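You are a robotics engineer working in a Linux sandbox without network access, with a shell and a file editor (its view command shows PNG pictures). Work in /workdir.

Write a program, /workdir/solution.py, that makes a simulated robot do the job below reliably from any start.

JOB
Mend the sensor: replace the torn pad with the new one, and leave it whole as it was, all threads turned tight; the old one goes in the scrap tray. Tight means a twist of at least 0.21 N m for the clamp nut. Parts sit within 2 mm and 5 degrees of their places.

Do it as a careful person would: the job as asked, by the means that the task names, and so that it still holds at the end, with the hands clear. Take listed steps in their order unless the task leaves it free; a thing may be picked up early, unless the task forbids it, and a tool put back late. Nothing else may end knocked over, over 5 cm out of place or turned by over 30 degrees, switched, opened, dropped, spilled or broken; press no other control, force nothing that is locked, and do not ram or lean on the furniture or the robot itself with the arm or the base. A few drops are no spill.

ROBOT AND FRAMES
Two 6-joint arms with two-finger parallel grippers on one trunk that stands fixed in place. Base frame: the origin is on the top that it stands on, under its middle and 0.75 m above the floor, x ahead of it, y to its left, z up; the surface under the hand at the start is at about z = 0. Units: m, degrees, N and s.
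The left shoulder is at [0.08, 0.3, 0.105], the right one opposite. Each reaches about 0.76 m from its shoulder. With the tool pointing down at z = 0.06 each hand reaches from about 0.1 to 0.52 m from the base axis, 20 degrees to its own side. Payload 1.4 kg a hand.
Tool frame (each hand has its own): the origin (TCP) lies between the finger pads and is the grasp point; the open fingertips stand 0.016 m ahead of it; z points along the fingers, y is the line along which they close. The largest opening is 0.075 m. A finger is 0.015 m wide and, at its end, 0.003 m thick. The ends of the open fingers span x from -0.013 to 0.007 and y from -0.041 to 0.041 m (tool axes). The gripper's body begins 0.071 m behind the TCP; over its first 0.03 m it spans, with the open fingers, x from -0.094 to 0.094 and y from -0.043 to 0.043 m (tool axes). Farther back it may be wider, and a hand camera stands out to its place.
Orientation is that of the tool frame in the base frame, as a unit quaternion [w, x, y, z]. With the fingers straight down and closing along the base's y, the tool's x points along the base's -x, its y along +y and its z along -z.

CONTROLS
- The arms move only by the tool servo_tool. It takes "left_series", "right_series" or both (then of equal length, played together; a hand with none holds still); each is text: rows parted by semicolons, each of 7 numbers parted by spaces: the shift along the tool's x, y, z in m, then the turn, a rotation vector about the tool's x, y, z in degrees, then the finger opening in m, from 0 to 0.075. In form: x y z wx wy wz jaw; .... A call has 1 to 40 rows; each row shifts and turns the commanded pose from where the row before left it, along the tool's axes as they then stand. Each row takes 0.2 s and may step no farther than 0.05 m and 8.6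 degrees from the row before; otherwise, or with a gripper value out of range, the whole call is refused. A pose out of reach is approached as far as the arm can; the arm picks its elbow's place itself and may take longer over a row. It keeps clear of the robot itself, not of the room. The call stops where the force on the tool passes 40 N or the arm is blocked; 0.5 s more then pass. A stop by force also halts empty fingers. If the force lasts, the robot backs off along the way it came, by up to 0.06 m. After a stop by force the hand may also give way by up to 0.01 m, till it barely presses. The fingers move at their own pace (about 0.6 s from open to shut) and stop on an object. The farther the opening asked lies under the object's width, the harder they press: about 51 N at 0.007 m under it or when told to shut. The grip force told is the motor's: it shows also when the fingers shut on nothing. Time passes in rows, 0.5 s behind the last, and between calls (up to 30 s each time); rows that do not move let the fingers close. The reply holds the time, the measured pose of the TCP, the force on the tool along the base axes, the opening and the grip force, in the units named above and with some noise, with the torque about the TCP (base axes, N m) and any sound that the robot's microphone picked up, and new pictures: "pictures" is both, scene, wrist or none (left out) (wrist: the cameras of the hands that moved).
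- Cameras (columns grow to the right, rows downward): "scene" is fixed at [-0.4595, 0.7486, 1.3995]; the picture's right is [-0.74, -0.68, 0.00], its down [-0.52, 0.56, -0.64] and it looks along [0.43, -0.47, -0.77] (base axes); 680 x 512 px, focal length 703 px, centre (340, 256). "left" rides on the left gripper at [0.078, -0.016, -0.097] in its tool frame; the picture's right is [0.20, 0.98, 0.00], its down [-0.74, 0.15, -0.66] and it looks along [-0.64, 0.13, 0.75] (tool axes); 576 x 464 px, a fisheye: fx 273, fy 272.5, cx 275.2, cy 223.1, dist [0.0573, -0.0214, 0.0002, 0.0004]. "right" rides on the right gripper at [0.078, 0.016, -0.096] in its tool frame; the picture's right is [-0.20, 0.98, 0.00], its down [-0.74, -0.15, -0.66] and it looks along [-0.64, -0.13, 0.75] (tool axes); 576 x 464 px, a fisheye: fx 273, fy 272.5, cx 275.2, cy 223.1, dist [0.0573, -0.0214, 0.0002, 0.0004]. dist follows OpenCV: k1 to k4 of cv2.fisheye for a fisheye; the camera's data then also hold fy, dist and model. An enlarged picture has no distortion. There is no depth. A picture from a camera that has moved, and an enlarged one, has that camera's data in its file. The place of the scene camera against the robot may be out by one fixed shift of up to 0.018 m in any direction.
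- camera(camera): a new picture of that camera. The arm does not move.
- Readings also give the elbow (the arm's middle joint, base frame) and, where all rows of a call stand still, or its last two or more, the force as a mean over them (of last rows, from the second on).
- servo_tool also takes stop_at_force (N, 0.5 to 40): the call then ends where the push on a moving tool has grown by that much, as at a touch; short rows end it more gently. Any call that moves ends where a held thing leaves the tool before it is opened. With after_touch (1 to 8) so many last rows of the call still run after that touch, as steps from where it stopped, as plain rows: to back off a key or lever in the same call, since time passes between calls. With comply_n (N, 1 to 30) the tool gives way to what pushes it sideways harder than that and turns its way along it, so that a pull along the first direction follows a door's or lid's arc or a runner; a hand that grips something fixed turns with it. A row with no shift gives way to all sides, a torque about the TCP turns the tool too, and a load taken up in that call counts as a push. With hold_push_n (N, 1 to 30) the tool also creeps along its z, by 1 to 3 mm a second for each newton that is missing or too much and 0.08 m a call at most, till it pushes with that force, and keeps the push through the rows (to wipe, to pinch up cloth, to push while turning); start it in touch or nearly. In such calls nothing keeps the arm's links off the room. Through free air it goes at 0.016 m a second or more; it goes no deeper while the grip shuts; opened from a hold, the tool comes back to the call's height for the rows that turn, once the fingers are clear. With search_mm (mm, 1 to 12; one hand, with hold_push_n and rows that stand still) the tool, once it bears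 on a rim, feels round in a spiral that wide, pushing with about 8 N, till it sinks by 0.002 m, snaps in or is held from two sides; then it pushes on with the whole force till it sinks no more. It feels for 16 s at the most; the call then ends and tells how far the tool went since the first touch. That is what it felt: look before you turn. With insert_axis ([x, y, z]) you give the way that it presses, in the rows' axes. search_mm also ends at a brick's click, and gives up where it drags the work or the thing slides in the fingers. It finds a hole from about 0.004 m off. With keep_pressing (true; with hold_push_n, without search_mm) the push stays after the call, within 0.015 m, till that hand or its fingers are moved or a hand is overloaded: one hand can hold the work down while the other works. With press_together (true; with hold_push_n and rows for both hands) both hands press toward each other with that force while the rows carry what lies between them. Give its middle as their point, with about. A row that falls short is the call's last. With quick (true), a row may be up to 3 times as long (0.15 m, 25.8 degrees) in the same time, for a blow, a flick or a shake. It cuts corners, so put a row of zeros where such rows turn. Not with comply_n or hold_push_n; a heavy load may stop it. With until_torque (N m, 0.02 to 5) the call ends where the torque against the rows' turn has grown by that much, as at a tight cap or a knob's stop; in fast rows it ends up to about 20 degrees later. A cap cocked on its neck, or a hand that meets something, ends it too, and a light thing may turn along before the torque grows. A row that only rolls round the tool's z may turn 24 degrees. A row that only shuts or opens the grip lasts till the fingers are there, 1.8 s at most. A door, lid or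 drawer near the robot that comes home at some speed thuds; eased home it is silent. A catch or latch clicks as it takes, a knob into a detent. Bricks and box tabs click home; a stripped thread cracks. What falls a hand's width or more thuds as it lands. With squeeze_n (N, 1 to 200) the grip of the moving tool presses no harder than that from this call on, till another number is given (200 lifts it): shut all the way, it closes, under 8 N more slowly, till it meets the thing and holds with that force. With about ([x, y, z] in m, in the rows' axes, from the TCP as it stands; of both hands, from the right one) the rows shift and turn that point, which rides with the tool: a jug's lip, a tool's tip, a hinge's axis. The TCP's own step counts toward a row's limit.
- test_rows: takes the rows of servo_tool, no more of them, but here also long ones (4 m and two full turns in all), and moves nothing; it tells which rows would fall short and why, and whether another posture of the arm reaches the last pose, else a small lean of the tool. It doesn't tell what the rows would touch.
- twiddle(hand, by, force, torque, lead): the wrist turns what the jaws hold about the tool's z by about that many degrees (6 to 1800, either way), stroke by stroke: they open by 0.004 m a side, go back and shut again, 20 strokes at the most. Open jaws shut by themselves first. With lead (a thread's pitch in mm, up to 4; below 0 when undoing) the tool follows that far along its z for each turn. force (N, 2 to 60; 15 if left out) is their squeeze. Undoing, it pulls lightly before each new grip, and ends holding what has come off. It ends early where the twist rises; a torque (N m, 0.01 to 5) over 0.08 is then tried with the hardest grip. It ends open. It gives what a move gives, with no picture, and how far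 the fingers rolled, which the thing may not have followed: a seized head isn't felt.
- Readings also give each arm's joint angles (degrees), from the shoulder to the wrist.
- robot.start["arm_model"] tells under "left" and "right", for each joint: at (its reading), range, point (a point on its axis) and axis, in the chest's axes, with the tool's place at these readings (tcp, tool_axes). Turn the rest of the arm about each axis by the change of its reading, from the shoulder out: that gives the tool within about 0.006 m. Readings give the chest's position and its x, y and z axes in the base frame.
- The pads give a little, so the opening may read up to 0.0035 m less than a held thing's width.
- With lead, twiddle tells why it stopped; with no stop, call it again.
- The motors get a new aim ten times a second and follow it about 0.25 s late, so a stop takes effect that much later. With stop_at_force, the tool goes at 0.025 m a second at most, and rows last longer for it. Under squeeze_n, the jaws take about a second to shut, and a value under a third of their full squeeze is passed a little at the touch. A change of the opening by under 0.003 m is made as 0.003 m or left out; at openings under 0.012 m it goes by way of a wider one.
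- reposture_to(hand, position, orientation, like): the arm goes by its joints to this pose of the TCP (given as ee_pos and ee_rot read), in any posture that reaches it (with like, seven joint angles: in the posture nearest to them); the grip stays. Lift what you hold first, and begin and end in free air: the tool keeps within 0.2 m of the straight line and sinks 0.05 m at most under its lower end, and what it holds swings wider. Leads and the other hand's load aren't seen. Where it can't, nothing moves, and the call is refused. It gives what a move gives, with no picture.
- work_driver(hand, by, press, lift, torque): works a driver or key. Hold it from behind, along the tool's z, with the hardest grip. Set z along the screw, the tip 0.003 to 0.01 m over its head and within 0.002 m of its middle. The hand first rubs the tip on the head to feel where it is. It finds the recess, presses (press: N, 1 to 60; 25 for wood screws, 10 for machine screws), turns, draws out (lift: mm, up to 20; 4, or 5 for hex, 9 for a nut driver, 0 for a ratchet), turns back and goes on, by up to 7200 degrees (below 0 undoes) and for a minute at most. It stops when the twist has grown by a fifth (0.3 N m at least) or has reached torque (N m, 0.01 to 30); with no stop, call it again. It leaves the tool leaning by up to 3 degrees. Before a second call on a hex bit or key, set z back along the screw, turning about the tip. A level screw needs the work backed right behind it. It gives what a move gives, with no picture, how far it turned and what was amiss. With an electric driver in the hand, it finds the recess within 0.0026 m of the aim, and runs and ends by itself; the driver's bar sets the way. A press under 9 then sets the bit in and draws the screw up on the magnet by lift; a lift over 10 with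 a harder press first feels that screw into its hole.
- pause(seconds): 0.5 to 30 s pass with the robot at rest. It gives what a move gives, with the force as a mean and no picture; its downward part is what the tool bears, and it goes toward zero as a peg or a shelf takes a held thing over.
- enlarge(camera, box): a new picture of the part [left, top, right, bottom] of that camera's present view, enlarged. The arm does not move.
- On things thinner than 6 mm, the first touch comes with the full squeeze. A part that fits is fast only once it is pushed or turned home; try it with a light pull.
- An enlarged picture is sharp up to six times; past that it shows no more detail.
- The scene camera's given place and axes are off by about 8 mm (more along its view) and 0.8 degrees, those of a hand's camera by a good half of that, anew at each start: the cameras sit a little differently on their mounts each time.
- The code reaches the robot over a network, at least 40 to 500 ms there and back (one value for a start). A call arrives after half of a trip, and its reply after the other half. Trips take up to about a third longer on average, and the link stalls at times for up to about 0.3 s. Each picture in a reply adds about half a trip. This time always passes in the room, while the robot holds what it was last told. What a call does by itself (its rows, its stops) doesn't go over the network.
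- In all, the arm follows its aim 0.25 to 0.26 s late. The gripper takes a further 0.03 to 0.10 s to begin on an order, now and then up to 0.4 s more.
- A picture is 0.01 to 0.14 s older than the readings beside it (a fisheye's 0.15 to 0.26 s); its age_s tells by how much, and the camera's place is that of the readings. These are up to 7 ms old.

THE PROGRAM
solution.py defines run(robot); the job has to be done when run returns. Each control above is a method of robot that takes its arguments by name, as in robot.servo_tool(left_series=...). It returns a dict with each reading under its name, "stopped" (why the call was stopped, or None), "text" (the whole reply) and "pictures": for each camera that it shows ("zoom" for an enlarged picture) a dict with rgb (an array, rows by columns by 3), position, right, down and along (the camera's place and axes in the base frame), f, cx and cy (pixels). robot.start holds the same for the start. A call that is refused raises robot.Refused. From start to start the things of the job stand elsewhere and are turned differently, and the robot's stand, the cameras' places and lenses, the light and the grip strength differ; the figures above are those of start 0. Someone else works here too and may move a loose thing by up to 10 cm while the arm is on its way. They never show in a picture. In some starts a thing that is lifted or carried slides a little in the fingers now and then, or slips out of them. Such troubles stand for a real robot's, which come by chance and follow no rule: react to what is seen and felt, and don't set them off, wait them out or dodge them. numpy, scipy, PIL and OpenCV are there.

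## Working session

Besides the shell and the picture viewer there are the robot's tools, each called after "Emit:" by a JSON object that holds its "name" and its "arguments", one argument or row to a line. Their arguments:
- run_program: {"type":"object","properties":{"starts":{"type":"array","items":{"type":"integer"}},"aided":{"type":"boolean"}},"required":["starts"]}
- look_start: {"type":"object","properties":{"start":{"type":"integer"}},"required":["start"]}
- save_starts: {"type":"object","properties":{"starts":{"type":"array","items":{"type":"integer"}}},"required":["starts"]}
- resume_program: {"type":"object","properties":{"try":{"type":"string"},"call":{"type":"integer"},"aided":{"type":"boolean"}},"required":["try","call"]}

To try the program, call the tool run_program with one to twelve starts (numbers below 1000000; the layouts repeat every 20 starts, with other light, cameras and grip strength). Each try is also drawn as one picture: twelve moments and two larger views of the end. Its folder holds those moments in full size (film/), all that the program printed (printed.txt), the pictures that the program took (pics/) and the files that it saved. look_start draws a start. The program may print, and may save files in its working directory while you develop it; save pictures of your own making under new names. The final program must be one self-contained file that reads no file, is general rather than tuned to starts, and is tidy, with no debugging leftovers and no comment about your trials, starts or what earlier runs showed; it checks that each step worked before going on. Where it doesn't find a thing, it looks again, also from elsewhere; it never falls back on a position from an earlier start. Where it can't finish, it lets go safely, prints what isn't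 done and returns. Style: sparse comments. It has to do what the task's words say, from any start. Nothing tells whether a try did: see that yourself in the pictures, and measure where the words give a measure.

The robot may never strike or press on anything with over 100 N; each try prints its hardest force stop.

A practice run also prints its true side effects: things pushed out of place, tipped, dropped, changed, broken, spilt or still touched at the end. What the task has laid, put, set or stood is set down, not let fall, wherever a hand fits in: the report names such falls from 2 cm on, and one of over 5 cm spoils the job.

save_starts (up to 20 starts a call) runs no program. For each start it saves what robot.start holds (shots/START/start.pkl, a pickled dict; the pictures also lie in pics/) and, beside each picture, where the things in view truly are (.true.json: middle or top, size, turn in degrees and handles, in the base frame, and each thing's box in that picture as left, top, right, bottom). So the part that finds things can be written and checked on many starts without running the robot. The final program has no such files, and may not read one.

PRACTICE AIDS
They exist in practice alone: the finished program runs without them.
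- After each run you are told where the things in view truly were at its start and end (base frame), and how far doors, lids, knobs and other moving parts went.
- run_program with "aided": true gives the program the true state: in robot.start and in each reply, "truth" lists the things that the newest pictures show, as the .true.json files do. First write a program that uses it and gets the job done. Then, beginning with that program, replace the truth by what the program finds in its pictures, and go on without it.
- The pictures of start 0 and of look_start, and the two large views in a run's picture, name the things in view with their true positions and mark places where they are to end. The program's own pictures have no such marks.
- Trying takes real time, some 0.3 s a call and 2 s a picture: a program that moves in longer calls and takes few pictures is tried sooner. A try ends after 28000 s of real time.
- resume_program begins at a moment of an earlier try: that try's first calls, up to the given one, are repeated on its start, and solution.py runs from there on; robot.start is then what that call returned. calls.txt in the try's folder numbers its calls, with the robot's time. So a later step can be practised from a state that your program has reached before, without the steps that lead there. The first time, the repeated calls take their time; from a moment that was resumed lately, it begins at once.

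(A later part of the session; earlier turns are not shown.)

```bash
cd /workdir && cat src/35_search.py src/40_hand.py
```

```text
# ---------------------------------------------------------------- finding the parts

CELL = 1.5 * MM


class Plan:
    """A picture laid out on a level plane, as if seen from straight above."""

    def __init__(self, picture, height):
        self.height, self.eye = height, picture.pose[:3, 3]
        self.xy = self.eye[:2] + np.moveaxis(np.mgrid[-200:200, -200:200], 0, -1) * CELL
        P = apply(inv(picture.pose), np.dstack([self.xy, np.full(self.xy.shape[:2], height)]))
        self.rgb, self.seen = picture.sample(picture.project(P)), picture.sees(P)
        self.rgb *= 128 / np.median(self.rgb[self.seen], 0) if self.seen.any() else 1

    def tint(self, channel, against):
        return (self.rgb[..., channel] - self.rgb[..., against]) / (self.rgb.sum(-1) + 30)

    def blue(self):
        return (self.tint(2, 0) - 0.1) / 0.15

    def red(self):
        return (self.tint(0, 1) - 0.1) / 0.15

    def dark(self):
        return (65 - self.rgb.mean(-1)) / 25

    def edges(self):
        shade = cv2.GaussianBlur(np.log(self.rgb.mean(-1) + 20), (0, 0), 0.6)
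        return np.hypot(*np.gradient(shade)) / 0.06

    @staticmethod
    def stamp(yaw, size):
        """Coordinates, in a turned thing's own frame, of the cells around it."""
        n = int(size / CELL)
        return np.moveaxis(np.mgrid[-n:n + 1, -n:n + 1], 0, -1) * CELL @ pose(yaw=yaw)[:2, :2]

    def peaks(self, feature, template, yaws, hidden=0.0):
        """Scores and poses of the best places for a template that tells where the feature is and is not."""
        feature = np.where(self.seen, np.clip(feature, 0, 1), hidden).astype(np.float32)
        scores = []
        for yaw in yaws:
            on, off = template(self.stamp(yaw, 0.105))
            scores.append(cv2.filter2D(feature, -1, on / on.sum() - off / off.sum(), borderType=cv2.BORDER_CONSTANT))
        best, turn = np.max(scores, 0), np.argmax(scores, 0)
        return [(best[i, j], pose((*self.xy[i, j], self.height), yaw=yaws[turn[i, j]]))
                for i, j in np.argwhere((best == cv2.dilate(best, np.ones((21, 21)))) & (best > 0.3))]

    def outlines(self, part, centre, radius):
        """Scores and poses of the best places for a part's edges within a circle, for each tile and rest.

        The part's middle lies on the plane. Directions are compared as doubled angles.
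        """
        dx, dy = np.gradient(cv2.GaussianBlur(np.log(self.rgb + 20), (0, 0), 0.5), axis=(0, 1))
        grain = ((dx + 1j * dy) ** 2).mean(-1)
        grain = (grain * self.seen / (abs(grain) + 0.03 ** 2)).astype(np.complex64)
        grain, found = np.dstack([grain.real, grain.imag]), []
        usable = self.seen & (np.linalg.norm(self.xy - centre, axis=-1) < radius)
        for i, j in product(range(5, 320, 30), repeat=2):
            tile, around = np.s_[i + 30:i + 60, j + 30:j + 60], grain[i:i + 90, j:j + 90]
            for rest in part.rests if usable[tile].any() else ():
                T = pose((*self.xy[tile][15, 15], self.height)) @ rest @ pose(-part.middle(pose()))
                if abs(T[:3, 2] @ unit(T[:3, 3] - self.eye)) >= part.least_facing:
                    stencil = self.stencil(part.model(), T, self.xy[tile][15, 15])
                    score = cv2.matchTemplate(around, stencil, cv2.TM_CCORR) * usable[tile]
                    at = np.unravel_index(score.argmax(), score.shape)
                    found.append((score[at], pose((*(np.array(at) - 15) * CELL, 0)) @ T))
        return found

    def stencil(self, model, T, centre):
        rows = model.samples(apply(inv(T), self.eye))
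        rays = apply(T, rows[:, :3] + np.array([0, 1e-4])[:, None, None] * rows[:, 3:6]) - self.eye
        at, ahead = (self.eye[:2] + rays[..., :2] * (self.height - self.eye[2]) / rays[..., 2:] - centre) / CELL + 30
        along, cells = unit(ahead - at) @ [1, 1j], np.clip(at, 0, 59.99)
        stencil = np.zeros((61, 61), np.complex64)
        for corner in np.ndindex(2, 2):
            share = abs(cells % 1 + corner - 1).prod(1)
            np.add.at(stencil, tuple((cells.astype(int) + corner).T), -along ** 2 * share * rows[:, 10])
        mass = abs(stencil).sum() * np.linalg.norm(stencil) * 8
        return np.dstack([stencil.real, stencil.imag]) / np.sqrt(mass)

    def bare(self):
        """Cells that show nothing but the table."""
        coloured = np.maximum(abs(self.tint(2, 0)), abs(self.tint(0, 1))) > 0.05
        busy = (coloured | (self.edges() > 1) | (self.rgb.mean(-1) < 65)).astype(np.float32)
        return self.seen & (cv2.blur(busy, (3, 3)) < 0.3)


def on_plane(picture, uv, height):
    """Where pixels of an enlarged picture lie on a level plane."""
    rays = np.c_[(uv - picture.c) / picture.f, np.ones(len(uv))] @ picture.pose[:3, :3].T
    eye = picture.pose[:3, 3]
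    return eye[:2] + rays[:, :2] * (height - eye[2]) / np.minimum(rays[:, 2:], -0.2)


def dark_dots(picture, radius):
    """Centres of the spots that are darker than all of a ring around them."""
    shade = cv2.GaussianBlur(np.log(picture.rgb.mean(-1) + 15), (0, 0), max(radius * 0.5, 0.7))
    ring = np.zeros((41, 41), np.uint8)
    cv2.circle(ring, (20, 20), int(np.clip(2.2 * radius + 0.5, 3, 20)), 1)
    pit = cv2.filter2D(shade, -1, ring / ring.sum()) - shade
    found = (pit == cv2.dilate(pit, np.ones((2 * int(1.5 * radius) + 3,) * 2))) & (picture.blocked == 0)
    found &= cv2.erode(shade, ring) - shade > np.maximum(0.45 * pit, 0.05)
    v, u = np.array(np.nonzero(found[1:-1, 1:-1])) + 1
    du, dv = ((a - b) / (2 * (a + b - 2 * pit[v, u]) - 1e-9)
              for a, b in ((pit[v, u - 1], pit[v, u + 1]), (pit[v - 1, u], pit[v + 1, u])))
    return np.c_[u + du, v + dv]


def lattices(xy):
    """Groups of points on a square grid, each as {(column, row): index}."""
    tree, taken = cKDTree(xy), set()
    for seed in range(len(xy)):
        steps = xy[tree.query(xy[seed], 5)[1][1:]] - xy[seed]
        across = steps[np.argmax(np.linalg.det([[steps[0], s] for s in unit(steps)]))]
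        basis = np.array([steps[0], across])
        if seed in taken or not 0.5 < np.linalg.det(basis) / np.prod(DOT_PITCH * MM) < 1.8:
            continue
        if abs(np.prod(unit(basis), 0).sum()) > 0.45:
            continue
        grid, queue = {(0, 0): seed}, [((0, 0), basis)]
        for at, basis in queue:
            for axis, way in ((0, 1), (0, -1), (1, 1), (1, -1)):
                cell = (at[0] + way * (axis == 0), at[1] + way * (axis == 1))
                miss, i = tree.query(xy[grid[at]] + way * basis[axis])
                if cell not in grid and miss < 0.8 * MM and i not in grid.values():
                    grid[cell], local = i, basis.copy()
                    local[axis] = (basis[axis] + way * (xy[i] - xy[grid[at]])) / 2
                    queue.append((cell, local))
        if len(grid) >= 24:
            taken.update(grid.values())
            counts = [Counter(cell[axis] for cell in grid) for axis in (0, 1)]
            yield {cell: i for cell, i in grid.items() if min(counts[0][cell[0]], counts[1][cell[1]]) > 2}


def fit_dots(picture, ij, uv):
    """The pose of a pad from the pixels of its dots. A grip may have squeezed it along either side."""
    P = np.c_[(ij - (DOTS - 1) / 2) * DOT_PITCH, np.zeros(len(ij))] * MM
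    _, turns, shifts, _ = cv2.solvePnPGeneric(P, (uv - picture.c) / picture.f, np.eye(3), None, flags=cv2.SOLVEPNP_IPPE)
    T = max((twist(np.r_[t.ravel(), r.ravel()]) for r, t in zip(turns, shifts)), key=lambda T: (picture.pose @ T)[2, 2])

    def misfit(x):
        scale = np.minimum([1 - x[6], 1 + x[6], 1], 1)
        return np.r_[(picture.project(apply(T @ twist(x[:6]), P * scale)) - uv).ravel(), 10 * x[6]]
    x = least_squares(misfit, np.zeros(7), loss='cauchy', f_scale=0.5, x_scale=[MM] * 3 + [DEG] * 3 + [0.01]).x
    return T @ twist(x[:6]) @ pose((0, 0, -PAD_HEIGHT * MM))


def pads_in(picture, height, near=None):
    """Poses, in the camera's frame, of the pads whose dots show.

    A grid that is partly hidden counts only if near, an expected pose, tells which part it is.
    """
    depth = (height - picture.pose[2, 3]) / min(picture.pose[2, 2], -0.5)
    uv = dark_dots(picture, DOT_RADIUS * MM * picture.f[0] / depth)
    found = []
    for grid in lattices(on_plane(picture, uv, height)) if len(uv) >= 24 else ():
        cells, options = np.array(list(grid)), []
        for ij in (cells, cells[:, ::-1] * [1, -1]):
            spare = DOTS - 1 - np.ptp(ij, axis=0)
            if spare.min() >= 0 and (near is not None or not spare.any()):
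                T = fit_dots(picture, ij - ij.min(0), uv[list(grid.values())])
                options += [T @ pose((*-DOT_PITCH * MM * hidden, 0)) for hidden in np.ndindex(*spare + 1)]
        if options:
            found.append(min(options, key=lambda T: 0 if near is None else np.linalg.norm((T - near)[:3, 3])))
    return found


# ---------------------------------------------------------------- one arm

JOINTS = [0, 1, 3, 4, 5, 6]
OPEN, TRAVEL = 0.075, 0.118
SLACK = np.repeat([1.5 * MM, 1.2 * DEG], 3)
STICTION = np.radians([0.7, 0.7, 0.7, 1.5, 1.5, 2.5])


class Hand:
    """Moves one arm in the frame of the table, correcting its readings by what its camera saw."""

    def __init__(self, robot, name):
        self.robot, self.name = robot, name
        start, model = robot.start, robot.start['arm_model'][name]
        chest = pose(start['chest position'], np.array(start['chest axes']).T)
        self.zero = np.radians(model['at'])[JOINTS]
        self.limits = np.radians(model['range'])[JOINTS]
        self.points = apply(chest, model['point'])[JOINTS]
        self.axes = unit(np.array(model['axis'])[JOINTS] @ chest[:3, :3].T)
        self.tool = chest @ pose(model['tcp'], Rotation.from_matrix(np.array(model['tool_axes']).T).as_matrix())
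        self.base = self.points[0, :2]
        self.errors, self.offset, self.sightings = np.zeros(10), np.zeros(6), []
        self.note(start)
        self.command, self.jaw, self.held = self.read, OPEN, None
        self.drag = {way: deque([2.5], 3) for way in (-1, 1)}
        self.roll_drag = deque([0.1], 9)
        self.home = self.facing((self.base[0] + 0.16, self.base[1] * 1.45, 0.16))
        self.lens = Picture(start['pictures'][name])
        self.given_mount = self.mount = inv(self.read) @ self.lens.given

    def note(self, reply):
        q = reply[self.name + '_ee_rot']
        self.read = pose(reply[self.name + '_ee_pos'], Rotation.from_quat([*q[1:], q[0]]).as_matrix())
        self.width, self.squeeze = reply[self.name + '_width'], reply[self.name + '_grip_force']
        self.force = np.array(reply[self.name + '_contact_force'])
        self.torque = np.array(reply[self.name + '_torque'])
        return reply

    def chain(self, joints):
        """The tool's pose and the Jacobian at the TCP."""
        T, axes, points = np.eye(4), [], []
        for axis, point, turn in zip(self.axes, self.points, joints - self.zero):
            axes.append(T[:3, :3] @ axis)
            points.append(apply(T, point))
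            R = cv2.Rodrigues(axis * turn)[0]
            T = T @ pose(point - R @ point, R)
        T = T @ self.tool
        return T, np.c_[np.cross(axes, T[:3, 3] - np.array(points)), axes].T

    def azimuth(self, T):
        return np.arctan2(*(T[:2, 3] - self.base)[::-1]) / DEG

    def room(self, T):
        """How far the wrist keeps from the arm's base."""
        return np.linalg.norm(apply(T, [0, 0, -0.19])[:2] - self.base)

    def facing(self, p, roll=0.0):
        """Fingers down at a point, with the wrist turned from its middle by roll."""
        return downward(p, self.azimuth(pose(p)) + roll)

    def solve(self, T):
        joints = self.zero.copy()
        joints[0] = self.azimuth(T) * DEG * np.sign(self.axes[0, 2])
        joints[5] = wrap(heading(T) - self.azimuth(T)) * DEG * np.sign(self.axes[5, 2])
        for _ in range(30):
            now, J = self.chain(joints)
            miss = difference(T, now)
            if abs(miss).max() < 1e-6:
                return joints
            step = np.linalg.solve(J.T @ J + 1e-6 * np.eye(6), J.T @ miss)
            joints = joints + step / max(1.0, abs(step).max() / 0.4)
        return None

    def modelled(self, joints, errors):
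        return pose(errors[6:9], yaw=errors[9] / DEG) @ self.chain(joints + errors[:6])[0]

    def corrected(self, joints):
        return displaced(self.modelled(joints, self.errors), self.offset)

    @property
    def pose(self):
        return self.corrected(self.solve(self.read))

    @property
    def aim(self):
        return self.corrected(self.solve(self.command))

    def joints_for(self, T):
        joints = self.solve(inv(pose(self.errors[6:9], yaw=self.errors[9] / DEG)) @ displaced(T, -self.offset))
        return None if joints is None else joints - self.errors[:6]

    def margin(self, T):
        """Degrees left to the nearest joint limit."""
        joints = self.joints_for(T)
        if joints is None:
            return -90.0
        return min((joints - self.limits[:, 0]).min(), (self.limits[:, 1] - joints).min()) / DEG

    def leaned(self, T, angle):
        """T with the fingers swung away from the arm's base."""
        axis = apply(pose(yaw=self.azimuth(T)), [0, -1, 0])
        return displaced(T, np.r_[0, 0, 0, axis * angle * DEG])

    def command_for(self, T):
        """The command that brings the tool to T, leaning outward where the wrist cannot bend enough."""
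        for _ in range(25):
            joints = self.joints_for(T)
            excess = 10.0 if joints is None else (joints[3] - self.limits[3, 1]) / DEG + 2
            if excess <= 0:
                break
            T = self.leaned(T, excess * 0.4 + 0.05)
        if self.margin(T) < 1.2:
            raise Failed('a place is out of the %s arm\'s reach' % self.name)
        return self.chain(joints)[0]

    def learn(self, picture, T, place):
        """Refit the joints' errors to a thing at a known place, seen at T; the rest becomes an offset."""
        seen = place @ inv(T) @ inv(self.mount)
        others = [item for item in self.sightings if abs(item[0] - picture.joints).max() > 6 * DEG]
        self.sightings = others[-11:] + [(picture.joints, seen)]
        sigma = np.repeat([1 * MM, 0.35 * DEG], 3)
        prior = np.r_[[2.5 * DEG] * 6, 15 * MM, 15 * MM, 2 * MM, 3 * DEG]

        def misfit(errors):
            return np.concatenate([difference(tool, self.modelled(joints, errors)) / sigma
                                   for joints, tool in self.sightings] + [errors / prior])
        self.errors = least_squares(misfit, self.errors, x_scale=prior, max_nfev=4).x
        self.offset = difference(seen, self.modelled(picture.joints, self.errors))
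        picture.pose = seen @ self.mount

    def send(self, commands, **options):
        """Play commanded poses as rows."""
        rows, last = [], self.command
        for T in commands:
            x, first = untwist(inv(last) @ T), last
            n = int(max(np.linalg.norm(x[:3]) / 0.045, np.linalg.norm(x[3:]) / DEG / (24 if options.get('quick') else 8.4))) + 1
            for k in range(1, n + 1):
                row = untwist(inv(last) @ first @ twist(x * k / n))
                rows.append(' '.join('%.6f' % v for v in (*row[:3], *row[3:] / DEG, self.jaw)))
                last = first @ twist(x * k / n)
        for first in range(0, len(rows), 40):
            reply = self.note(self.robot.servo_tool(**{self.name + '_series': ';'.join(rows[first:first + 40])}, **options))
            self.command = self.read if reply['stopped'] else last
            if self.held and not self.gripping:
                part, self.held = self.held, None
                part.pose, part.doubted = self.pose @ part.hold, True
                raise Retry('the %s slipped out of the fingers' % part.name)
            if reply['stopped']:
                raise Retry('the %s arm was stopped: %s' % (self.name, reply['stopped']))

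    @property
    def gripping(self):
        return self.width > self.jaw + 0.6 * MM and self.squeeze > 3

    def line(self, start, goal, step):
        """Poses along a line that bends round the arm's base; the wrist turns the way that its joint allows."""
        first, last = (pose(yaw=-self.azimuth(T)) @ pose(R=T[:3, :3]) for T in (start, goal))
        roll = heading(last) - heading(first)
        lean = untwist(inv(pose(yaw=roll) @ first) @ last)[3:]
        shift, nearest = (goal - start)[:3, 3], min(0.2, self.room(start), self.room(goal))
        n = int(max(np.linalg.norm(shift) / step, np.hypot(roll, np.linalg.norm(lean) / DEG) / 7.5)) + 1
        path = []
        for k in np.arange(1, n + 1) / n:
            p = start[:3, 3] + shift * k
            T = pose(p, yaw=self.azimuth(pose(p)) + roll * k) @ first @ twist(np.r_[0, 0, 0, lean * k])
            for _ in range(3):
                T[:2, 3] += unit(p[:2] - self.base) * max(nearest - self.room(T), 0.0)
            path.append(T)
        return path

    def follow(self, path, **options):
        self.send([self.command_for(T) for T in path], **options)

    def move(self, goal, step=0.03, rest=2, raised=lambda T: T):
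        """Move through free air. What the arm then lacks, beyond its slack, is booked to the command."""
        shift = difference(goal, self.aim)[:3]
        self.follow([raised(T) for T in self.line(self.aim, goal, step)] + [goal] * rest)
        lag = untwist(inv(self.command) @ self.read)
        self.command = self.command @ twist(lag - np.clip(lag, -SLACK, SLACK))
        if abs(shift[2]) > max(0.008, 2 * np.hypot(*shift[:2])):
            self.drag[np.sign(shift[2])].append(-np.sign(shift[2]) * self.force[2])

    def travel(self, goal, floor=lambda T: TRAVEL):
        """Straight up, across no lower than floor tells for each pose, and straight down."""
        def raised(T):
            return lifted(T, max(floor(T) - T[2, 3], 0))
        if np.linalg.norm(difference(goal, self.aim) * [1, 1, 0, 0.05, 0.05, 0.05]) > 0.02:
            if floor(self.aim) > self.aim[2, 3] + 3 * MM:
                self.move(raised(self.aim), 0.008, 1)
            self.move(raised(goal), 0.02 if self.held else 0.03, 2, raised)
            if goal[2, 3] >= floor(goal):
                return
        self.move(goal, 0.008)

    def withdraw(self):
        if np.linalg.norm((self.aim - self.home)[:3, 3]) > 0.04:
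            self.travel(self.home)

    def nudge(self, x):
        """Shift and turn the command by x, given in the table's axes."""
        goal = displaced(self.aim, x)
        self.follow(self.line(self.aim, goal, 0.003) + [goal])

    def settle(self, T, within=0.5 * MM, tries=6):
        """Close in on T against the joints' friction, but not against something under the fingers."""
        for _ in range(tries):
            x = difference(T, self.pose)
            if self.force[2] > np.median(self.drag[-1]) + 9:
                self.nudge([0, 0, np.clip(-x[2], 0.003, 0.008), 0, 0, 0])
                break
            if np.linalg.norm(x[:3]) < within and np.linalg.norm(x[3:]) < 0.3 * DEG + within * 8:
                break
            if np.linalg.norm(difference(self.aim, self.pose)[:3]) > 10 * MM:
                raise Retry('the %s hand met something' % self.name)
            self.nudge(x * 0.9)

    def close_in(self, T):
        """Come to T as if from above, so that friction holds each joint back as it will on the way down."""
        goal = displaced(self.aim, difference(T, self.pose))
        joints, above = (self.solve(self.command_for(lifted(goal, dz))) for dz in (0, 3 * MM))
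        away = above + np.where(above > joints - 0.03 * DEG, STICTION, -STICTION)
        away = np.clip(away, self.limits[:, 0] + DEG, self.limits[:, 1] - DEG)
        self.send([self.chain(joints + (away - joints) * k)[0] for k in (0.5, 1, 1, 0.6, 0.3, 0.1, 0, 0)])

    def feel(self, way, limit, step=2 * MM):
        """Go up (1) or down (-1) until something holds the hand back; tells whether it did."""
        start, behind = self.pose[2, 3], 0.0
        while way * (self.pose[2, 3] - start) < limit:
            z = self.pose[2, 3]
            self.nudge([0, 0, way * step, 0, 0, 0])
            behind = max(behind + step - way * (self.pose[2, 3] - z), 0.0)
            if behind > 8 * MM or behind > 1.2 * MM and -way * self.force[2] > np.median(self.drag[way]) + 4:
                return True
        return False

    def wiggle(self, centre, radius):
        """Rub a circle round a pose, turning to and fro, at the present height."""
        centre = lifted(centre, self.aim[2, 3] - centre[2, 3])
        path = [displaced(centre, radius * np.array([np.cos(a), np.sin(a), 0, 0, 0, 14 * np.sin(0.6 * a)]))
                for a in np.arange(14) * np.pi / 4]
        self.follow(path + [centre, centre])

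    def relax(self):
        """Take the sideways strain off what the hand holds."""
        self.nudge(difference(self.pose, self.aim) * [0.7, 0.7, 0.4, 0.5, 0.5, 0.5])

    def viewpoint(self, point, height=0.16):
        """A tool pose from which the camera has a free view of a point."""
        azimuth, distance = self.azimuth(pose(point)), np.linalg.norm(point[:2] - self.base)
        radius = np.clip(distance - 0.02, 0.17, 0.35)
        lean = np.arctan2(distance - radius + 0.08, height + 0.1 - point[2]) / DEG - 27
        return self.leaned(self.facing(apply(pose((*self.base, 0), yaw=azimuth), [radius, 0, height])), max(lean, 0))

    def grip(self, jaw):
        self.jaw = jaw
        self.send([self.command])

    def look(self, point=None, radius=None):
        """A picture from the hand's camera, enlarged to the surroundings of a point if one is given."""
        if point is None:
            data = self.robot.camera(camera=self.name)['pictures'][self.name]
        else:
            P = apply(inv(self.pose @ self.mount), point)
            half = np.clip(self.lens.f[0] * radius / np.linalg.norm(P), 50, 180)
            middle = np.clip(self.lens.project(P), half, self.lens.size - half)
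            box = [int(v) for v in (*(middle - half), *(middle + half))]
            data = self.robot.enlarge(camera=self.name, box=box)['pictures']['zoom']
        return self.prepare(data)

    def prepare(self, data):
        picture = Picture(data)
        picture.joints = self.solve(self.read)
        picture.pose = self.corrected(picture.joints) @ self.mount
        for hull in (on_finger(FINGER_HULL, -1, self.width), on_finger(FINGER_HULL, 1, self.width), GRIPPER_HULL):
            picture.block(apply(inv(self.mount), np.array(hull) * MM))
        return picture

    def find_fingers(self):
        """Tell from the fingers' outlines how the camera sits on the hand."""
        picture = self.look(apply(self.pose, [0, 0, 0.005]), 0.06)
        picture.blocked[:] = 0
        model, guess = finger_model(self.width), inv(self.given_mount)
        starts = [guess @ pose(np.array([x, y, z]) * MM)
                  for x, z in ((0, 0), (4, 4), (-4, -4), (4, -4), (-4, 4)) for y in (-4, 0, 4)]
        rough = max((Match(picture, model, T, spread(5, 5, 0.05, 0.05), (14, 7, 3)) for T in starts), key=lambda m: m.quality)
        match = Match(picture, model, rough.T, spread(3, 3, 0.3, 0.3), (4, 2, 2))
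        if match.quality < 0.7:
            return False
        self.mount = inv(match.T)
        return True
```

```bash
cd /workdir && cat src/50_things.py
```

```text
# ---------------------------------------------------------------- the things

class Thing:
    """Found roughly by a template on a plan view, then exactly by its edges. Its origin is at its foot.

    levels are the heights at which it may stand, rough is how far off the template may be (mm).
    A match needs the quality and count in plenty, or those in enough if it bears out a close guess.
    """
    levels, yaws, rough, view, waist = (0,), range(0, 180, 6), 22, 0.075, 0.7
    pose, seated, doubted = None, False, False

    def __init__(self, name, shape):
        self.name, self.shape = name, shape

    def middle(self, T):
        return apply(T, [0, 0, self.shape.top * self.waist])

    def candidates(self, picture, sensor):
        found = []
        for level in self.levels:
            plan = Plan(picture, level * MM + self.shape.top)
            found += [(score, lifted(T, -self.shape.top))
                      for score, T in plan.peaks(self.feature(plan), self.template, self.yaws)]
        return self.distinct(picture, found)

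    def distinct(self, picture, found):
        """Of scored poses, the best four that lie apart in the picture."""
        kept = []
        for _, T in sorted(found, key=lambda item: -item[0]):
            ray = unit(self.middle(T) - picture.pose[:3, 3])
            if len(kept) < 4 and all(np.linalg.norm(ray - other) > 0.04 for _, other in kept):
                kept.append((T, ray))
        return [T for T, _ in kept]

    def measure(self, picture, guess, doubt):
        """The pose in the camera's frame, or None. doubt tells how far off the guess may be (mm)."""
        match = self.match(picture, guess, doubt)
        T = picture.pose @ match.T
        close = np.linalg.norm(self.middle(T) - self.middle(guess)) < 0.01 and tilt_of(inv(guess) @ T) < 20
        quality, count = self.enough if close and doubt < 10 else self.plenty
        return match.T if match.quality > quality and match.count > count else None

    def match(self, picture, guess, doubt):
        T, model = inv(picture.pose) @ guess, self.model()
        pixels = doubt * MM * picture.f[0] / np.linalg.norm(T[:3, 3])
        reaches = [reach for reach in (24, 12) if reach < 1.5 * pixels] + [6, 3, 2]
        prior = spread(doubt, doubt, doubt / 3, doubt / 2)
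        best = Match(picture, model, T, prior, reaches)
        for a in range(45, 360, 90):
            if best.quality < 0.85 or doubt > 10:
                start = T @ pose(apply(pose(yaw=a), [0.6 * doubt * MM, 0, 0]))
                best = max(best, Match(picture, model, start, prior, reaches), key=lambda m: m.count)
        while 0 < best.quality < 0.92:
            again = Match(picture, model, best.T, prior, reaches[-3:])
            if again.count < best.count + 3:
                break
            best = again
        return best


class Tray(Thing):
    view = 0.13

    def __init__(self):
        super().__init__('scrap tray', Prism(140, 110, 8, 0, 25))

    def feature(self, plan):
        return plan.red()

    def template(self, xy):
        gap = self.shape.distance(xy) / MM
        return gap < -2, (gap > 4) & (gap < 15)

    def measure(self, picture, guess, doubt):
        plan = Plan(picture, self.shape.top * 0.6)
        score, T = max(plan.peaks(plan.red(), self.template, self.yaws, 0.4), key=lambda item: item[0], default=(0, None))
        return inv(picture.pose) @ lifted(T, -plan.height) if score > 0.45 else None


class Part(Thing):
    """A thing that is handled. grips maps the hand's turn on it to its width there.

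    tip is the fingertips' height over its foot, squeeze how far under its width the jaws are sent,
    entry how far it sinks once it meets its seat, shifts how far from its middle it may be taken
    (all mm). turns are the ways round that it fits.
    """
    levels, turns, most_slant, most_tilt = (0, 15, 50), (0, 180), 30, 55
    leans, shifts = (0, -8, 8, -15, 15, -22, 22), (0,)

    def __init__(self, name, shape, seat, seated=True):
        super().__init__(name, shape)
        self.seat, self.seated, self.hold = pose(np.array(seat) * MM), seated, None
        self.attempts, self.misses = [], deque(maxlen=3)

    def rematch(self, picture, best, starts, reaches):
        """The best of a match and those that begin at other poses of the part's middle."""
        starts = [inv(picture.pose) @ T @ pose(-self.middle(pose())) for T in starts]
        others = sorted((Match(picture, self.model(), T, spread(6, 6, 6, 6), reaches) for T in starts), key=lambda m: m.score)
        others += [Match(picture, self.model(), other.T, spread(4, 4, 10, 6), (8, 5, 3, 2)) for other in others[-5:]]
        return max([best] + others, key=lambda m: m.score + 0.01 * (m is best))

    def grasps(self):
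        """Poses of the tool on the part, each with the part's width there and a worth."""
        for shift, lean, (turn, width) in product(self.shifts, self.leans, self.grips.items()):
            tips = pose(np.array([shift, 0, self.tip + 6 * abs(np.sin(lean * DEG))]) * MM, yaw=turn) @ pitched(lean)
            worth = 1 / (1 + abs(lean) / 12 + abs(shift) / 20) / width
            yield tips @ DOWN @ pose((0, 0, -TIP * MM)), width * MM, worth

    def aim(self):
        """The least shift from the seat's middle that keeps away from the places where the part has missed."""
        shifts = [np.array([x, y, 0]) * 0.25 * MM for x, y in product(range(-12, 13), repeat=2)]
        return min((shift for shift in shifts if all(np.hypot(*(shift - miss)[:2]) > 1.6 * MM for miss in self.misses)),
                   key=np.linalg.norm)

    @property
    def slant(self):
        """The angle between the held part's axis and the hand's."""
        return tilt_of(DOWN @ self.hold)

    def lies(self):
        """The ways in which the held part may be set down on the origin, the best first."""
        yield pose()

    def is_in(self, T):
        """Whether a held part, at a pose in the sensor's frame, has passed the rim of its seat."""
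        return self.sits(T)

    def sits(self, T, slack=1.0):
        """Whether a pose in the sensor's frame is that of the part in its seat."""
        miss = (T - self.seat)[:3, 3] / MM
        return max(np.hypot(*miss[:2]) / 3, abs(miss[2]) / 2.3, tilt_of(T) / 3, abs(wrap(yaw_of(T), 180)) / 5) < slack


class Frame(Part):
    grips, tip, squeeze, entry = {0: 54, 180: 54}, 1.5, 4.0, STUD_TOP - BODY_TOP
    shifts, enough, plenty = (0, -15, 15, -30, 30), (0.62, 35), (0.68, 120)
    rests = [twist(np.radians([0, 0, 0, roll, pitch, 0])) for roll in (-25, 0, 25) for pitch in range(-40, 41, 20)]

    def __init__(self):
        super().__init__('clamp frame', Prism(120, 54, 3, 0, FRAME_HEIGHT), (0, 0, BODY_TOP))

    def model(self):
        return frame_model()

    def match(self, picture, guess, doubt):
        """A loose frame may lean on the sensor, and then lies higher or lower than guessed."""
        best, eye, middle = super().match(picture, guess, doubt), picture.pose[:3, 3], self.middle(guess)
        if self.seated or doubt < 20 or best.score > 0.8:
            return best
        starts = [pose(eye + (middle - eye) * (z - eye[2]) / (middle[2] - eye[2]), yaw=yaw_of(guess)) @ lean
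                  for z in (0.01, 0.035, 0.06) for lean in self.rests]
        return self.rematch(picture, best, starts, (24, 16, 8, 2))

    def feature(self, plan):
        return plan.blue()

    def template(self, xy):
        gap, window = self.shape.distance(xy) / MM, Prism(42, 32, 0, 0, 0).distance(xy) / MM
        return (gap < -1) & (window > 1), (gap > 4) & (gap < 12) | (window < -3)


class Tumbler(Part):
    """A small part that may come to rest on its side or upside down.

    rests are the ways in which it may lie, safe_tilts those from which it won't roll over when let go.
    roam is how far it may get when it falls. least_facing leaves out the views from the side
    in which any straight edges would pass for it.
    """

    @property
    def tipped(self):
        return not self.seated and tilt_of(self.pose) > self.most_tilt

    def candidates(self, picture, sensor):
        """The likeliest outlines on the table, on the sensor's plate and on its top."""
        matches = []
        for height, centre, radius, count in ((0.017, self.pose, self.roam, 200), (0.031, sensor.pose, 0.1, 80),
                                              (0.065, sensor.pose, 0.075, 40)):
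            found = sorted(Plan(picture, height).outlines(self, centre[:2, 3], radius), key=lambda item: item[0])
            matches += [Match(picture, self.model(), inv(picture.pose) @ T, spread(4, 6, 8, 6), (5, 3, 2))
                        for _, T in found[-count:]]
        return self.distinct(picture, [(match.score, picture.pose @ match.T) for match in matches])

    def match(self, picture, guess, doubt):
        best, middle = super().match(picture, guess, doubt), self.middle(guess)
        if self.seated:
            return best
        if best.score < 0.7:
            found = sorted(Plan(picture, middle[2]).outlines(self, middle[:2], 0.012 + doubt * MM), key=lambda item: item[0])
            middle = np.mean([self.middle(T) for _, T in found[-6:]] or [middle], 0)
            best = self.rematch(picture, best, [pose(middle) @ rest for rest in self.rests], (24, 16, 8, 2))
        middle, rests = self.middle(picture.pose @ best.T), self.rests if best.score < 0.7 else self.rests[:2]
        return self.rematch(picture, best, [pose(middle) @ rest for rest in rests], (16, 8, 4, 2))

    def grasps(self):
        """A part that has tipped over is taken with the hand leaning toward its top."""
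        if not self.tipped:
            yield from super().grasps()
            return
        middle, tilt = self.middle(self.pose), tilt_of(self.pose)
        height = (middle[2] - apply(self.pose, self.shape.corners())[:, 2].min()) / MM
        for (yaw, width), lean, turn in product(self.sides(), range(38, 33 if tilt > 150 else -12, -3), (0, 180)):
            depth = min((height - 2 - 6 * abs(np.sin(lean * DEG))) / np.cos(lean * DEG), 7)
            T = pose(middle, yaw=yaw) @ pitched(lean) @ pose(yaw=turn) @ DOWN @ pose((0, 0, (depth - TIP) * MM))
            grasp = inv(self.pose) @ T
            yield grasp, width * MM, np.exp(-tilt_of(grasp @ DOWN) / 25)

    def lies(self):
        """What the hand cannot set upright, it sets down less tipped than it was."""
        for tilt, way in product(self.safe_tilts if self.slant > 10 else [0], (-1, 1)):
            T = pose(R=(inv(self.hold) @ pitched(way * tilt) @ self.hold)[:3, :3])
            if tilt_of(T @ inv(self.hold) @ DOWN) < 41:
                yield pose((*-self.middle(T)[:2], -apply(T, self.shape.corners())[:, 2].min())) @ T


class Nut(Tumbler):
    """engaged counts its turns on the stud."""
    grips, tip, squeeze, entry = dict.fromkeys(range(0, 360, 30), 27.5), 3.0, 3.5, STUD_TOP - THREAD_TOP
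    turns, leans, most_slant, most_tilt = range(0, 360, 30), (0,), 7, 20
    rough, view, roam, least_facing = 12, 0.06, 0.6, 0.4
    enough, plenty = (0.52, 50), (0.67, 50)
    rests = [pose(), pitched(180)] + [pose(yaw=yaw) @ pitched(tilt) for tilt in (39, 90) for yaw in range(0, 360, 20)]
    safe_tilts = range(0, 109, 3)

    def __init__(self, side):
        super().__init__('clamp nut', disc(28, 0, NUT_HEIGHT), (side * STUD_X, 0, FRAME_TOP))
        self.tight = False

    @property
    def engaged(self):
        return (THREAD_TOP - self.seat[2, 3] / MM) / THREAD_PITCH

    @engaged.setter
    def engaged(self, turns):
        self.seat[2, 3] = (THREAD_TOP - turns * THREAD_PITCH) * MM

    def is_in(self, T):
        return self.sits(T) and T[2, 3] < (THREAD_TOP + 1.4) * MM

    def sits(self, T, slack=1.0):
        miss = (T - self.seat)[:3, 3] / MM
        return max(np.hypot(*miss[:2]), abs(miss[2]) * 0.8, tilt_of(T) / 5) < 2.5 * slack

    def model(self):
        return nut_model()

    def match(self, picture, guess, doubt):
        """The nut's turn about its own axis stays that of the guess."""
        best = super().match(picture, guess, doubt)
        best.T = best.T @ pose(yaw=-yaw_of(inv(guess) @ picture.pose @ best.T))
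        return best

    def sides(self):
        """The ways in which a hand may lean on the tipped part, each with the width between its fingers."""
        yaws = range(0, 360, 20) if tilt_of(self.pose) > 150 else [np.arctan2(*self.pose[1::-1, 2]) / DEG]
        return [(yaw, self.grips[0]) for yaw in yaws]


class Pad(Tumbler):
    """Upright, it is told by its dots and taken by its gel; tipped over, by its edges and its flange."""
    grips, tip, squeeze, entry = {0: 30, 90: 40, 180: 30, 270: 40}, 9.0, 3.2, BODY_TOP - POCKET_FLOOR
    rough, view, waist, roam, least_facing = 50, 0.038, 0.15, 0.16, 0.0
    enough, plenty = (0.6, 50), (0.81, 100)
    rests = [pose(yaw=yaw) @ pitched(tilt) @ pose(yaw=turn)
             for tilt, turn in [(180, 0), *product((110, 150), (0, 90))] for yaw in range(0, 360, 15)]
    safe_tilts = [*range(0, 50, 3), 113]

    def __init__(self, torn):
        super().__init__('torn pad' if torn else 'new pad', Prism(50, 40, 0, 0, PAD_HEIGHT), (0, 0, POCKET_FLOOR), torn)
        self.torn = torn

    def model(self):
        return pad_model()

    def candidates(self, picture, sensor):
        """First places that tile the view: the dots show only in an enlarged picture."""
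        ahead = pose((*picture.pose[:2, 3], 0), yaw=np.arctan2(*picture.pose[1::-1, 2]) / DEG)
        yield from (ahead @ pose((x, y, 0.008)) for x in (0.11, 0.0) for y in (0, -0.12, 0.12))
        if self.hold is not None:
            yield from super().candidates(picture, sensor)

    def measure(self, picture, guess, doubt):
        near = inv(picture.pose) @ guess
        for T in pads_in(picture, self.middle(guess)[2] + 0.015, near if doubt < 5 else None):
            place = picture.pose @ T
            if self.is_torn(picture, T) == self.torn and tilt_of(place) < self.most_tilt and abs(place[2, 3] - guess[2, 3]) < 0.06:
                return way_round(T, near)
        return super().measure(picture, guess, min(doubt, 12)) if tilt_of(guess) > self.most_tilt else None

    def sides(self):
        return [(np.arctan2(*(way * self.pose[1::-1, axis])) / DEG + 90, 2 * self.shape.half[axis] / MM)
                for axis in (0, 1) for way in (-1, 1) if abs(self.pose[2, axis]) < 0.72]

    @staticmethod
    def is_torn(picture, T):
        """A tear shows between the dots as a streak that is darker than both its sides."""
        ij = np.moveaxis(np.mgrid[-1.5:2, -2.5:2.6:0.2], 0, -1)
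        P = np.dstack([ij * DOT_PITCH, np.full(ij.shape[:2], PAD_HEIGHT)]) * MM
        shade = np.log(picture.sample(picture.project(apply(T, P))).mean(-1) + 10)
        return np.median((np.minimum(shade[:, :-8], shade[:, 8:]) - shade[:, 4:-4]).max(1)) > 0.3


class Sensor(Thing):
    view, enough, plenty = 0.09, (0.47, 80), (0.47, 80)

    def __init__(self, frame, nuts):
        super().__init__('sensor', Prism(120, 54, 3, 0, FRAME_TOP))
        self.frame, self.nuts = frame, nuts

    def model(self):
        model = base_model(bare=not self.frame.seated) + Model([], [Prism(40, 30, 3, BODY_TOP, POCKET_FLOOR + PAD_HEIGHT)])
        if self.frame.seated:
            model += frame_model(BODY_TOP, 0.4, holes=False)
        for nut in self.nuts:
            x = nut.seat[0, 3] / MM
            if not nut.seated:
                model += stud_model(FRAME_TOP if self.frame.seated else BODY_TOP, x)
            elif abs(nut.engaged - THREAD_TURNS) < 0.01:
                model += nut_model(FRAME_TOP, x)
            else:
                model += Model([], [disc(29, FRAME_TOP, THREAD_TOP + NUT_HEIGHT, (x, 0))])
        return model

    def screen(self, part):
        """The bulk within and behind which a loose part's edges don't count. The pocket's would pass for a pad's."""
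        top = STUD_TOP if isinstance(part, Pad) else FRAME_TOP if self.frame.seated else BODY_TOP
        return Prism(120, 54 if self.frame.seated else 48, 2, 0, top - 4)

    def feature(self, plan):
        return plan.blue() if self.frame.seated else plan.dark()

    def template(self, xy):
        if self.frame.seated:
            return self.frame.template(xy)
        gap = self.shape.distance(xy) / MM
        return (gap < -3) & (abs(xy[..., 0]) > 0.027), (gap > 10) & (gap < 22)
```

```bash
cd /workdir && sed -n 1,345p src/60_job.py
```

```text
# ---------------------------------------------------------------- the job

LOOKOUTS = [np.array([x, y, 0.0]) for x in (0.2, 0.36) for y in (0, 0.17, -0.17, 0.34, -0.34, 0.48, -0.48)]
GRID = np.moveaxis(np.mgrid[0:400, -440:440], 0, -1) * CELL
NUT_OPEN, NUT_LIGHT, NUT_FIRM = 0.046, 0.025, 0.018
FREE_TURNS, TIGHT = 5.7, 0.42


class Job:
    def __init__(self, robot):
        self.hands = [Hand(robot, name) for name in ('left', 'right')]
        self.frame, self.nuts, self.old, self.new = Frame(), [Nut(-1), Nut(1)], Pad(torn=True), Pad(torn=False)
        self.sensor, self.tray = Sensor(self.frame, self.nuts), Tray()
        self.things = [self.sensor, self.tray, self.frame, *self.nuts, self.old, self.new]
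        self.bare, self.checked = np.zeros(GRID.shape[:2], bool), False

    def place(self, thing):
        return self.sensor.pose @ thing.seat if thing.seated else thing.pose

    def holder(self, part):
        return next((hand for hand in self.hands if hand.held is part), None)

    def lying(self, but=None):
        return [thing for thing in self.things
                if thing is not but and thing.pose is not None and not thing.seated and not self.holder(thing)]

    @staticmethod
    def nearest(hands, T):
        return sorted(hands, key=lambda hand: np.linalg.norm(T[:2, 3] - hand.base))

    def go(self, hand, goal):
        for other in self.hands:
            if other is not hand:
                other.withdraw()
        hand.travel(goal, lambda T: self.floor(hand.held, T))

    def floor(self, part, T):
        """The least height for a travelling hand. A part is carried low, except over the sensor."""
        if part is None:
            return TRAVEL
        P = apply(inv(self.sensor.pose) @ T, np.vstack([apply(part.hold, part.shape.corners()), WRIST]))
        return T[2, 3] + (np.interp(BODY.distance(P[:, :2]), [0.035, 0.075], [0.084, 0.042]) - P[:, 2]).max()

    # ------------------------------------------------------------ looking

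    def look(self, hand, thing=None, guess=None, doubt=0):
        picture = hand.look() if guess is None else hand.look(thing.middle(guess), thing.view + doubt * MM)
        if hand.held and hand.held is not thing:
            picture.block(apply(inv(hand.mount) @ hand.held.hold, hand.held.shape.corners()), 8)
        for part in self.lying() if thing is self.sensor else ():
            if isinstance(part, Part) and self.in_the_way(part):
                picture.block(apply(inv(picture.pose) @ part.pose, part.shape.corners()), 8)
        if isinstance(thing, Part) and not thing.seated and thing is not hand.held:
            picture.screens.append((inv(self.sensor.pose) @ picture.pose, self.sensor.screen(thing)))
        return picture

    def hidden(self, part, T, camera):
        """The share of a part at T that lies behind the sensor for a camera."""
        P, eye = apply(inv(self.sensor.pose) @ T, part.shape.corners()), (inv(self.sensor.pose) @ camera)[:3, 3]
        return self.sensor.shape.hides(P, eye, -3 * MM).mean() if P[:, 2].mean() < 0.035 else 0.0

    def see(self, hand, thing, guess, doubt):
        picture = self.look(hand, thing, guess, doubt)
        return picture, thing.measure(picture, guess, doubt)

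    def spot(self, hand, thing, guess, doubt):
        """The picture and the thing's pose in it, if it shows the thing at a likely place."""
        picture, T = self.see(hand, thing, guess, doubt)
        return (picture, T) if T is not None and self.is_likely(thing, picture.pose @ T) else None

    def survey(self, hand, view, thing=None):
        """Take a wide picture and note where the table is bare."""
        self.go(hand, view)
        picture = self.look(hand, thing)
        if hand.sightings:
            plan = Plan(picture, 0.0)
            ij = ((plan.xy - GRID[0, 0]) / CELL).round().astype(int)
            known = plan.seen & ((ij >= 0) & (ij < self.bare.shape)).all(-1)
            self.bare[tuple(ij[known].T)] = plan.bare()[known]
        return picture

    def views(self, hand, point, height):
        """Poses that show a point from the front and from either side."""
        front = hand.viewpoint(point, height)
        return [front] + [T for T in (front @ pose(yaw=-75), front @ pose(yaw=75)) if self.ease(hand, T, lift=0.0) > 0]

    def search(self, thing, near, hands):
        """Look from one place after another, the nearest first."""
        for point in [near] + sorted(LOOKOUTS, key=lambda p: np.linalg.norm(p - near)):
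            hand = self.nearest(hands, pose(point))[0]
            for view in self.views(hand, point, 0.14) if point is near and isinstance(thing, Part) else [hand.viewpoint(point)]:
                for guess in thing.candidates(self.survey(hand, view, thing), self.sensor):
                    seen = self.spot(hand, thing, guess, thing.rough)
                    if seen and (thing in self.nuts or isinstance(thing, Pad) and tilt_of(guess) > thing.most_tilt):
                        seen = self.confirm(hand, thing, seen[0].pose @ seen[1])
                    if seen:
                        return hand, *seen
        raise Failed('the %s is nowhere to be seen' % thing.name)

    def confirm(self, hand, part, T):
        """What seems to be a part by its outline must show at the same place in a closer view of its face."""
        def worth(view):
            camera = view @ hand.mount
            return min(abs(unit((camera - T)[:3, 3]) @ T[:3, 2]), 0.6) - self.hidden(part, T, camera)
        self.go(hand, max(self.views(hand, part.middle(T), TRAVEL), key=worth))
        seen = self.spot(hand, part, T, 12)
        return seen if seen and np.linalg.norm(part.middle(seen[0].pose @ seen[1]) - part.middle(T)) < 0.016 else None

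    def is_likely(self, thing, T):
        """Rule out a part's twin, and what only looks like it: that seems to lie far off, afloat or sunk."""
        if not isinstance(thing, Part):
            return True
        twins = [self.place(other) for other in self.things if type(other) is type(thing) and other is not thing]
        if thing in self.nuts or tilt_of(T) > thing.most_tilt:
            if T[0, 3] > 0.48 or any(np.linalg.norm((twin - T)[:2, 3]) < 0.017 for twin in twins):
                return False
        P = apply(inv(self.sensor.pose) @ T, thing.shape.corners())
        sunk = (BODY.top * (BODY.distance(P[:, :2]) < -0.012) - P[:, 2]).max()
        return sunk < 0.018 and P[:, 2].min() < (0.085 if PLATE.distance(P[:, :2]).min() < 0 else 0.03)

    def find(self, thing, near):
        hand, picture, T = self.search(thing, np.array([*near[:2], 0.0]), self.hands)
        thing.doubted = False
        if thing is self.sensor:
            return self.learn(hand, picture, T)
        thing.pose, thing.seated = way_round(picture.pose @ T, thing.pose), False
        if isinstance(thing, Part) and self.in_the_way(thing, 0.03):
            if np.linalg.norm((thing.pose - self.sensor.pose @ thing.seat)[:2, 3]) < 0.012:
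                self.go(hand, hand.facing((*thing.pose[:2, 3], TRAVEL)))
            self.inspect(hand, thing)

    def learn(self, hand, picture, T):
        """Take in a sighting of the sensor: a small miss is the arm's, a large one means that it was moved."""
        known = self.sensor.pose
        T = inv(picture.pose) @ way_round(picture.pose @ T, known)
        yaw = yaw_of(picture.pose @ T)
        seen = pose((*(picture.pose[:3, 3] - apply(pose(yaw=yaw), inv(T)[:3, 3]))[:2], 0), yaw=yaw)
        limit = 0.05 if not hand.sightings else 0.02 if len(hand.sightings) < 4 else 0.01
        if known is None or np.linalg.norm(difference(seen, known) * [1, 1, 0, 0, 0, 0.12]) > limit:
            self.sensor.pose = seen
        hand.learn(picture, T, self.sensor.pose)
        return self.sensor.pose is known

    def sight(self, hand):
        """Correct the hand's pose by the sensor."""
        for doubt in (6, 20):
            picture, T = self.see(hand, self.sensor, self.sensor.pose, doubt)
            if T is not None and self.learn(hand, picture, T):
                return
            if T is not None:
                raise Retry('the sensor has been moved')
        self.sensor.doubted = True
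        raise Retry('the sensor is not where it was')

    def locate(self, hand, thing, doubts=(8, 20)):
        """Measure a thing anew where it is thought to be; tells how far off that was."""
        guess = self.place(thing)
        for doubt in doubts:
            seen = self.spot(hand, thing, guess, doubt)
            if seen:
                thing.pose, thing.doubted = seen[0].pose @ seen[1], False
                return np.linalg.norm((thing.pose - guess)[:2, 3])
        thing.pose, thing.seated, thing.doubted = guess, False, True
        raise Retry('the %s is not where it was' % thing.name)

    def inspect(self, hand, part, slack=1.0):
        """Tell by sight whether a part is in its seat."""
        self.sight(hand)
        self.locate(hand, part)
        part.seated = part.sits(inv(self.sensor.pose) @ part.pose, slack)
        return part.seated

    def check_hold(self, hand):
        """Measure how the part lies in the fingers."""
        part = hand.held
        for doubt in (4, 12):
            _, T = self.see(hand, part, hand.pose @ part.hold, doubt)
            if T is not None:
                part.hold = hand.mount @ T
                return True
        return False

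    # ------------------------------------------------------------ planning

    def clearance(self, points, part):
        """The least sideways distance (mm) of points from the things that reach up to them, the part aside."""
        solids = [(thing.pose, thing.shape) for thing in self.lying(part) if thing is not self.sensor]
        solids += [(self.sensor.pose, solid) for solid in [PLATE] + self.sensor.model().solids]
        gaps = [1.0]
        for T, solid in solids:
            low = points[points[:, 2] < apply(T, solid.corners())[:, 2].max()]
            gaps += list(solid.distance(apply(inv(T), low)[:, :2]))
        return min(gaps) / MM

    def ease(self, hand, T, part=None, lift=0.02):
        """How well the hand can work at a pose, in degrees left to its joints; below zero it cannot."""
        wrist = apply(T, WRIST) - [0, 0, 0.009]
        if wrist[:, 2].min() < 0 or np.hypot(*wrist[:, :2].T).min() < 0.05 or not 0.15 < hand.room(T) < 0.62:
            return -1.0
        ease = min(hand.margin(T) - 3, hand.margin(lifted(T, lift)) + 1, 15)
        if ease <= 0 or wrist[:, 2].min() < 0.08 and self.clearance(wrist, part) < 10:
            return -1.0
        return ease / (1 + 20 * max((wrist[:, 0] - 0.39 - np.minimum(0.6 * wrist[:, 2], 0.05)).max(), 0))

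    def ease_of_taking(self, hand, T, part, width):
        ease = self.ease(hand, T, part)
        ease *= 0.3 ** sum(other is hand and gap_between(T, tried) < 0.03 for other, tried in part.attempts)
        if ease > 0 and not part.seated:
            fingers = np.vstack([on_finger(FINGER_HULL, side, width + 0.017) * MM for side in (-1, 1)])
            ease = min(ease, max(self.clearance(apply(T, fingers), part), 0.1))
            ease *= 1 - 0.95 * self.hidden(part, part.pose, lifted(T, 0.03) @ hand.mount)
        return ease

    def plan(self, part, hands, goals=()):
        """The best hand, tool pose and width for taking a part to one of the goals, or None."""
        best, choice = 0.0, None
        for grasp, width, worth in part.grasps():
            for hand in self.nearest(hands, self.place(part)):
                if 15 * worth > best:
                    ease = self.ease_of_taking(hand, self.place(part) @ grasp, part, width)
                    if goals and ease * worth > best:
                        ease = min(ease, max(self.ease(hand, goal @ grasp, part) for goal in goals))
                    if ease * worth > best:
                        best, choice = ease * worth, (hand, self.place(part) @ grasp, width)
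        return choice

    def choose(self, part):
        choice = self.plan(part, self.hands)
        if choice is None:
            raise Failed('the %s is out of reach' % part.name)
        return choice

    def best_goal(self, hand, goals):
        """Of the poses for the held part, the index of the one that suits the arm best, or None."""
        tools = [goal @ inv(hand.held.hold) for goal in goals]
        eases = [self.ease(hand, T) - abs(wrap(heading(T) - hand.azimuth(T))) / 1000 for T in tools]
        return int(np.argmax(eases)) if max(eases) > -0.5 else None

    def free_spot(self, hands, part):
        """The nearest bare place to the sensor where the hands can put a part and take it again."""
        free = self.bare & (PLATE.distance(apply(inv(self.sensor.pose), np.dstack([GRID, 0 * self.bare]))[..., :2]) > 0.02)
        for thing in self.lying(part):
            free &= thing.shape.distance(apply(inv(thing.pose), np.dstack([GRID, 0 * self.bare]))[..., :2]) > 0.02
        room = cv2.distanceTransform(free.astype(np.uint8), cv2.DIST_L2, 5) * CELL - np.linalg.norm(part.shape.half)
        good = (room > 0.008) & (np.linalg.norm(GRID, axis=-1) > 0.18) & (GRID[..., 0] > 0.13) & (GRID[..., 0] < 0.37)
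        for hand in hands:
            reach = np.linalg.norm(GRID - hand.base, axis=-1)
            good &= (reach > 0.18) & (reach < (0.34 if len(hands) == 1 else 0.43))
        cost = np.linalg.norm(GRID - self.sensor.pose[:2, 3], axis=-1) - 4 * np.minimum(room, 0.03)
        return GRID[good][cost[good].argmin()] if good.any() else None

    # ------------------------------------------------------------ handling

    def take(self, part, hand, goal, width):
        hand.jaw = width + 0.017
        part.attempts.append((hand, goal))
        for height in (0.045, 0.02):
            self.go(hand, lifted(goal, height))
            if part.seated:
                self.inspect(hand, part, 1.5)
            elif self.hidden(part, part.pose, hand.pose @ hand.mount) > 0.25:
                self.sight(hand)
            else:
                self.locate(hand, part)
            goals = [self.place(part) @ grasp for grasp, across, _ in part.grasps() if across == width]
            shifts = [gap_between(T, goal) for T in goals]
            if min(shifts, default=1.0) > 0.02:
                raise Retry('the %s lies otherwise than it did' % part.name)
            goal = goals[np.argmin(shifts)]
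        hand.move(goal, 0.004, 1)
        hand.settle(goal, 0.8 * MM)
        hand.grip(width - part.squeeze * MM)
        if not hand.gripping or hand.width > width + 0.003:
            hand.grip(width + 0.017)
            part.pose, part.doubted = self.place(part), True
            raise Retry('the fingers did not close on the %s' % part.name)
        caught, part.hold = self.in_the_way(part), inv(hand.pose) @ self.place(part)
        hand.held, part.seated, part.attempts = part, False, []
        part.misses.clear()
        if caught and hand.feel(1, (part.entry + 3) * MM, 3 * MM):
            hand.wiggle(hand.aim, 1.5 * MM)
            if hand.feel(1, (part.entry + 3) * MM):
                raise Failed('the %s is stuck' % part.name)

    def fetch(self, part, hands, goals):
        """Get a part into one of the hands that reaches one of the goals, by way of the other hand if need be."""
        hand = self.holder(part)
        if hand and (hand not in hands or self.best_goal(hand, goals) is None):
            self.park(hand, self.hands)
        if not self.holder(part):
            choice = self.plan(part, hands, goals)
            if choice is None:
                self.park(self.lift(part), self.hands)
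                choice = self.plan(part, hands, goals)
            if choice is None:
                raise Failed('no hand can bring the %s to its place' % part.name)
            self.take(part, *choice)
        return self.holder(part)

    def lift(self, part):
        if not self.holder(part):
            self.take(part, *self.choose(part))
        return self.holder(part)

    def release(self, hand):
        part, hand.held = hand.held, None
        part.pose = hand.pose @ part.hold
        hand.relax()
        hand.grip(min(hand.width + 0.018, OPEN))
        hand.move(lifted(hand.aim, 0.028), 0.005)

    def hover(self, hand, point, height):
        """Bring the held part over a point, turned as suits the arm. Gives the pose for it there, or None."""
        for lie in hand.held.lies():
            goals = [pose(point, yaw=yaw) @ lie for yaw in range(0, 360, 30)]
            best = self.best_goal(hand, goals)
            if best is not None:
                self.go(hand, lifted(goals[best], height) @ inv(hand.held.hold))
                return goals[best]
        return None

    def set_down(self, hand, point):
        """Lower the held part by touch; tells whether it came to rest at the point's height."""
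        part = hand.held
        if self.hover(hand, point, 0.038) is None:
            return False
        self.check_hold(hand)
        goal = self.hover(hand, point, 0.016)
        if goal is None or not hand.feel(-1, 0.035) or (hand.pose @ part.hold - goal)[2, 3] > 0.012:
            return False
        self.release(hand)
        self.locate(hand, part)
        return True

    def find_room(self, hand, hands, part):
        """Look for bare table where all of the given hands reach a part."""
        near = np.mean([hand.home[:2, 3] for hand in hands], 0)
        for point in sorted(LOOKOUTS, key=lambda p: np.linalg.norm(p[:2] - near))[:6]:
            spot = self.free_spot(hands, part)
            self.survey(hand, hand.viewpoint(point if spot is None else np.r_[spot, 0]))
            if spot is not None and self.free_spot(hands, part) is not None:
                return
        raise Failed('there is no room for the %s' % part.name)

    def park(self, hand, hands):
```

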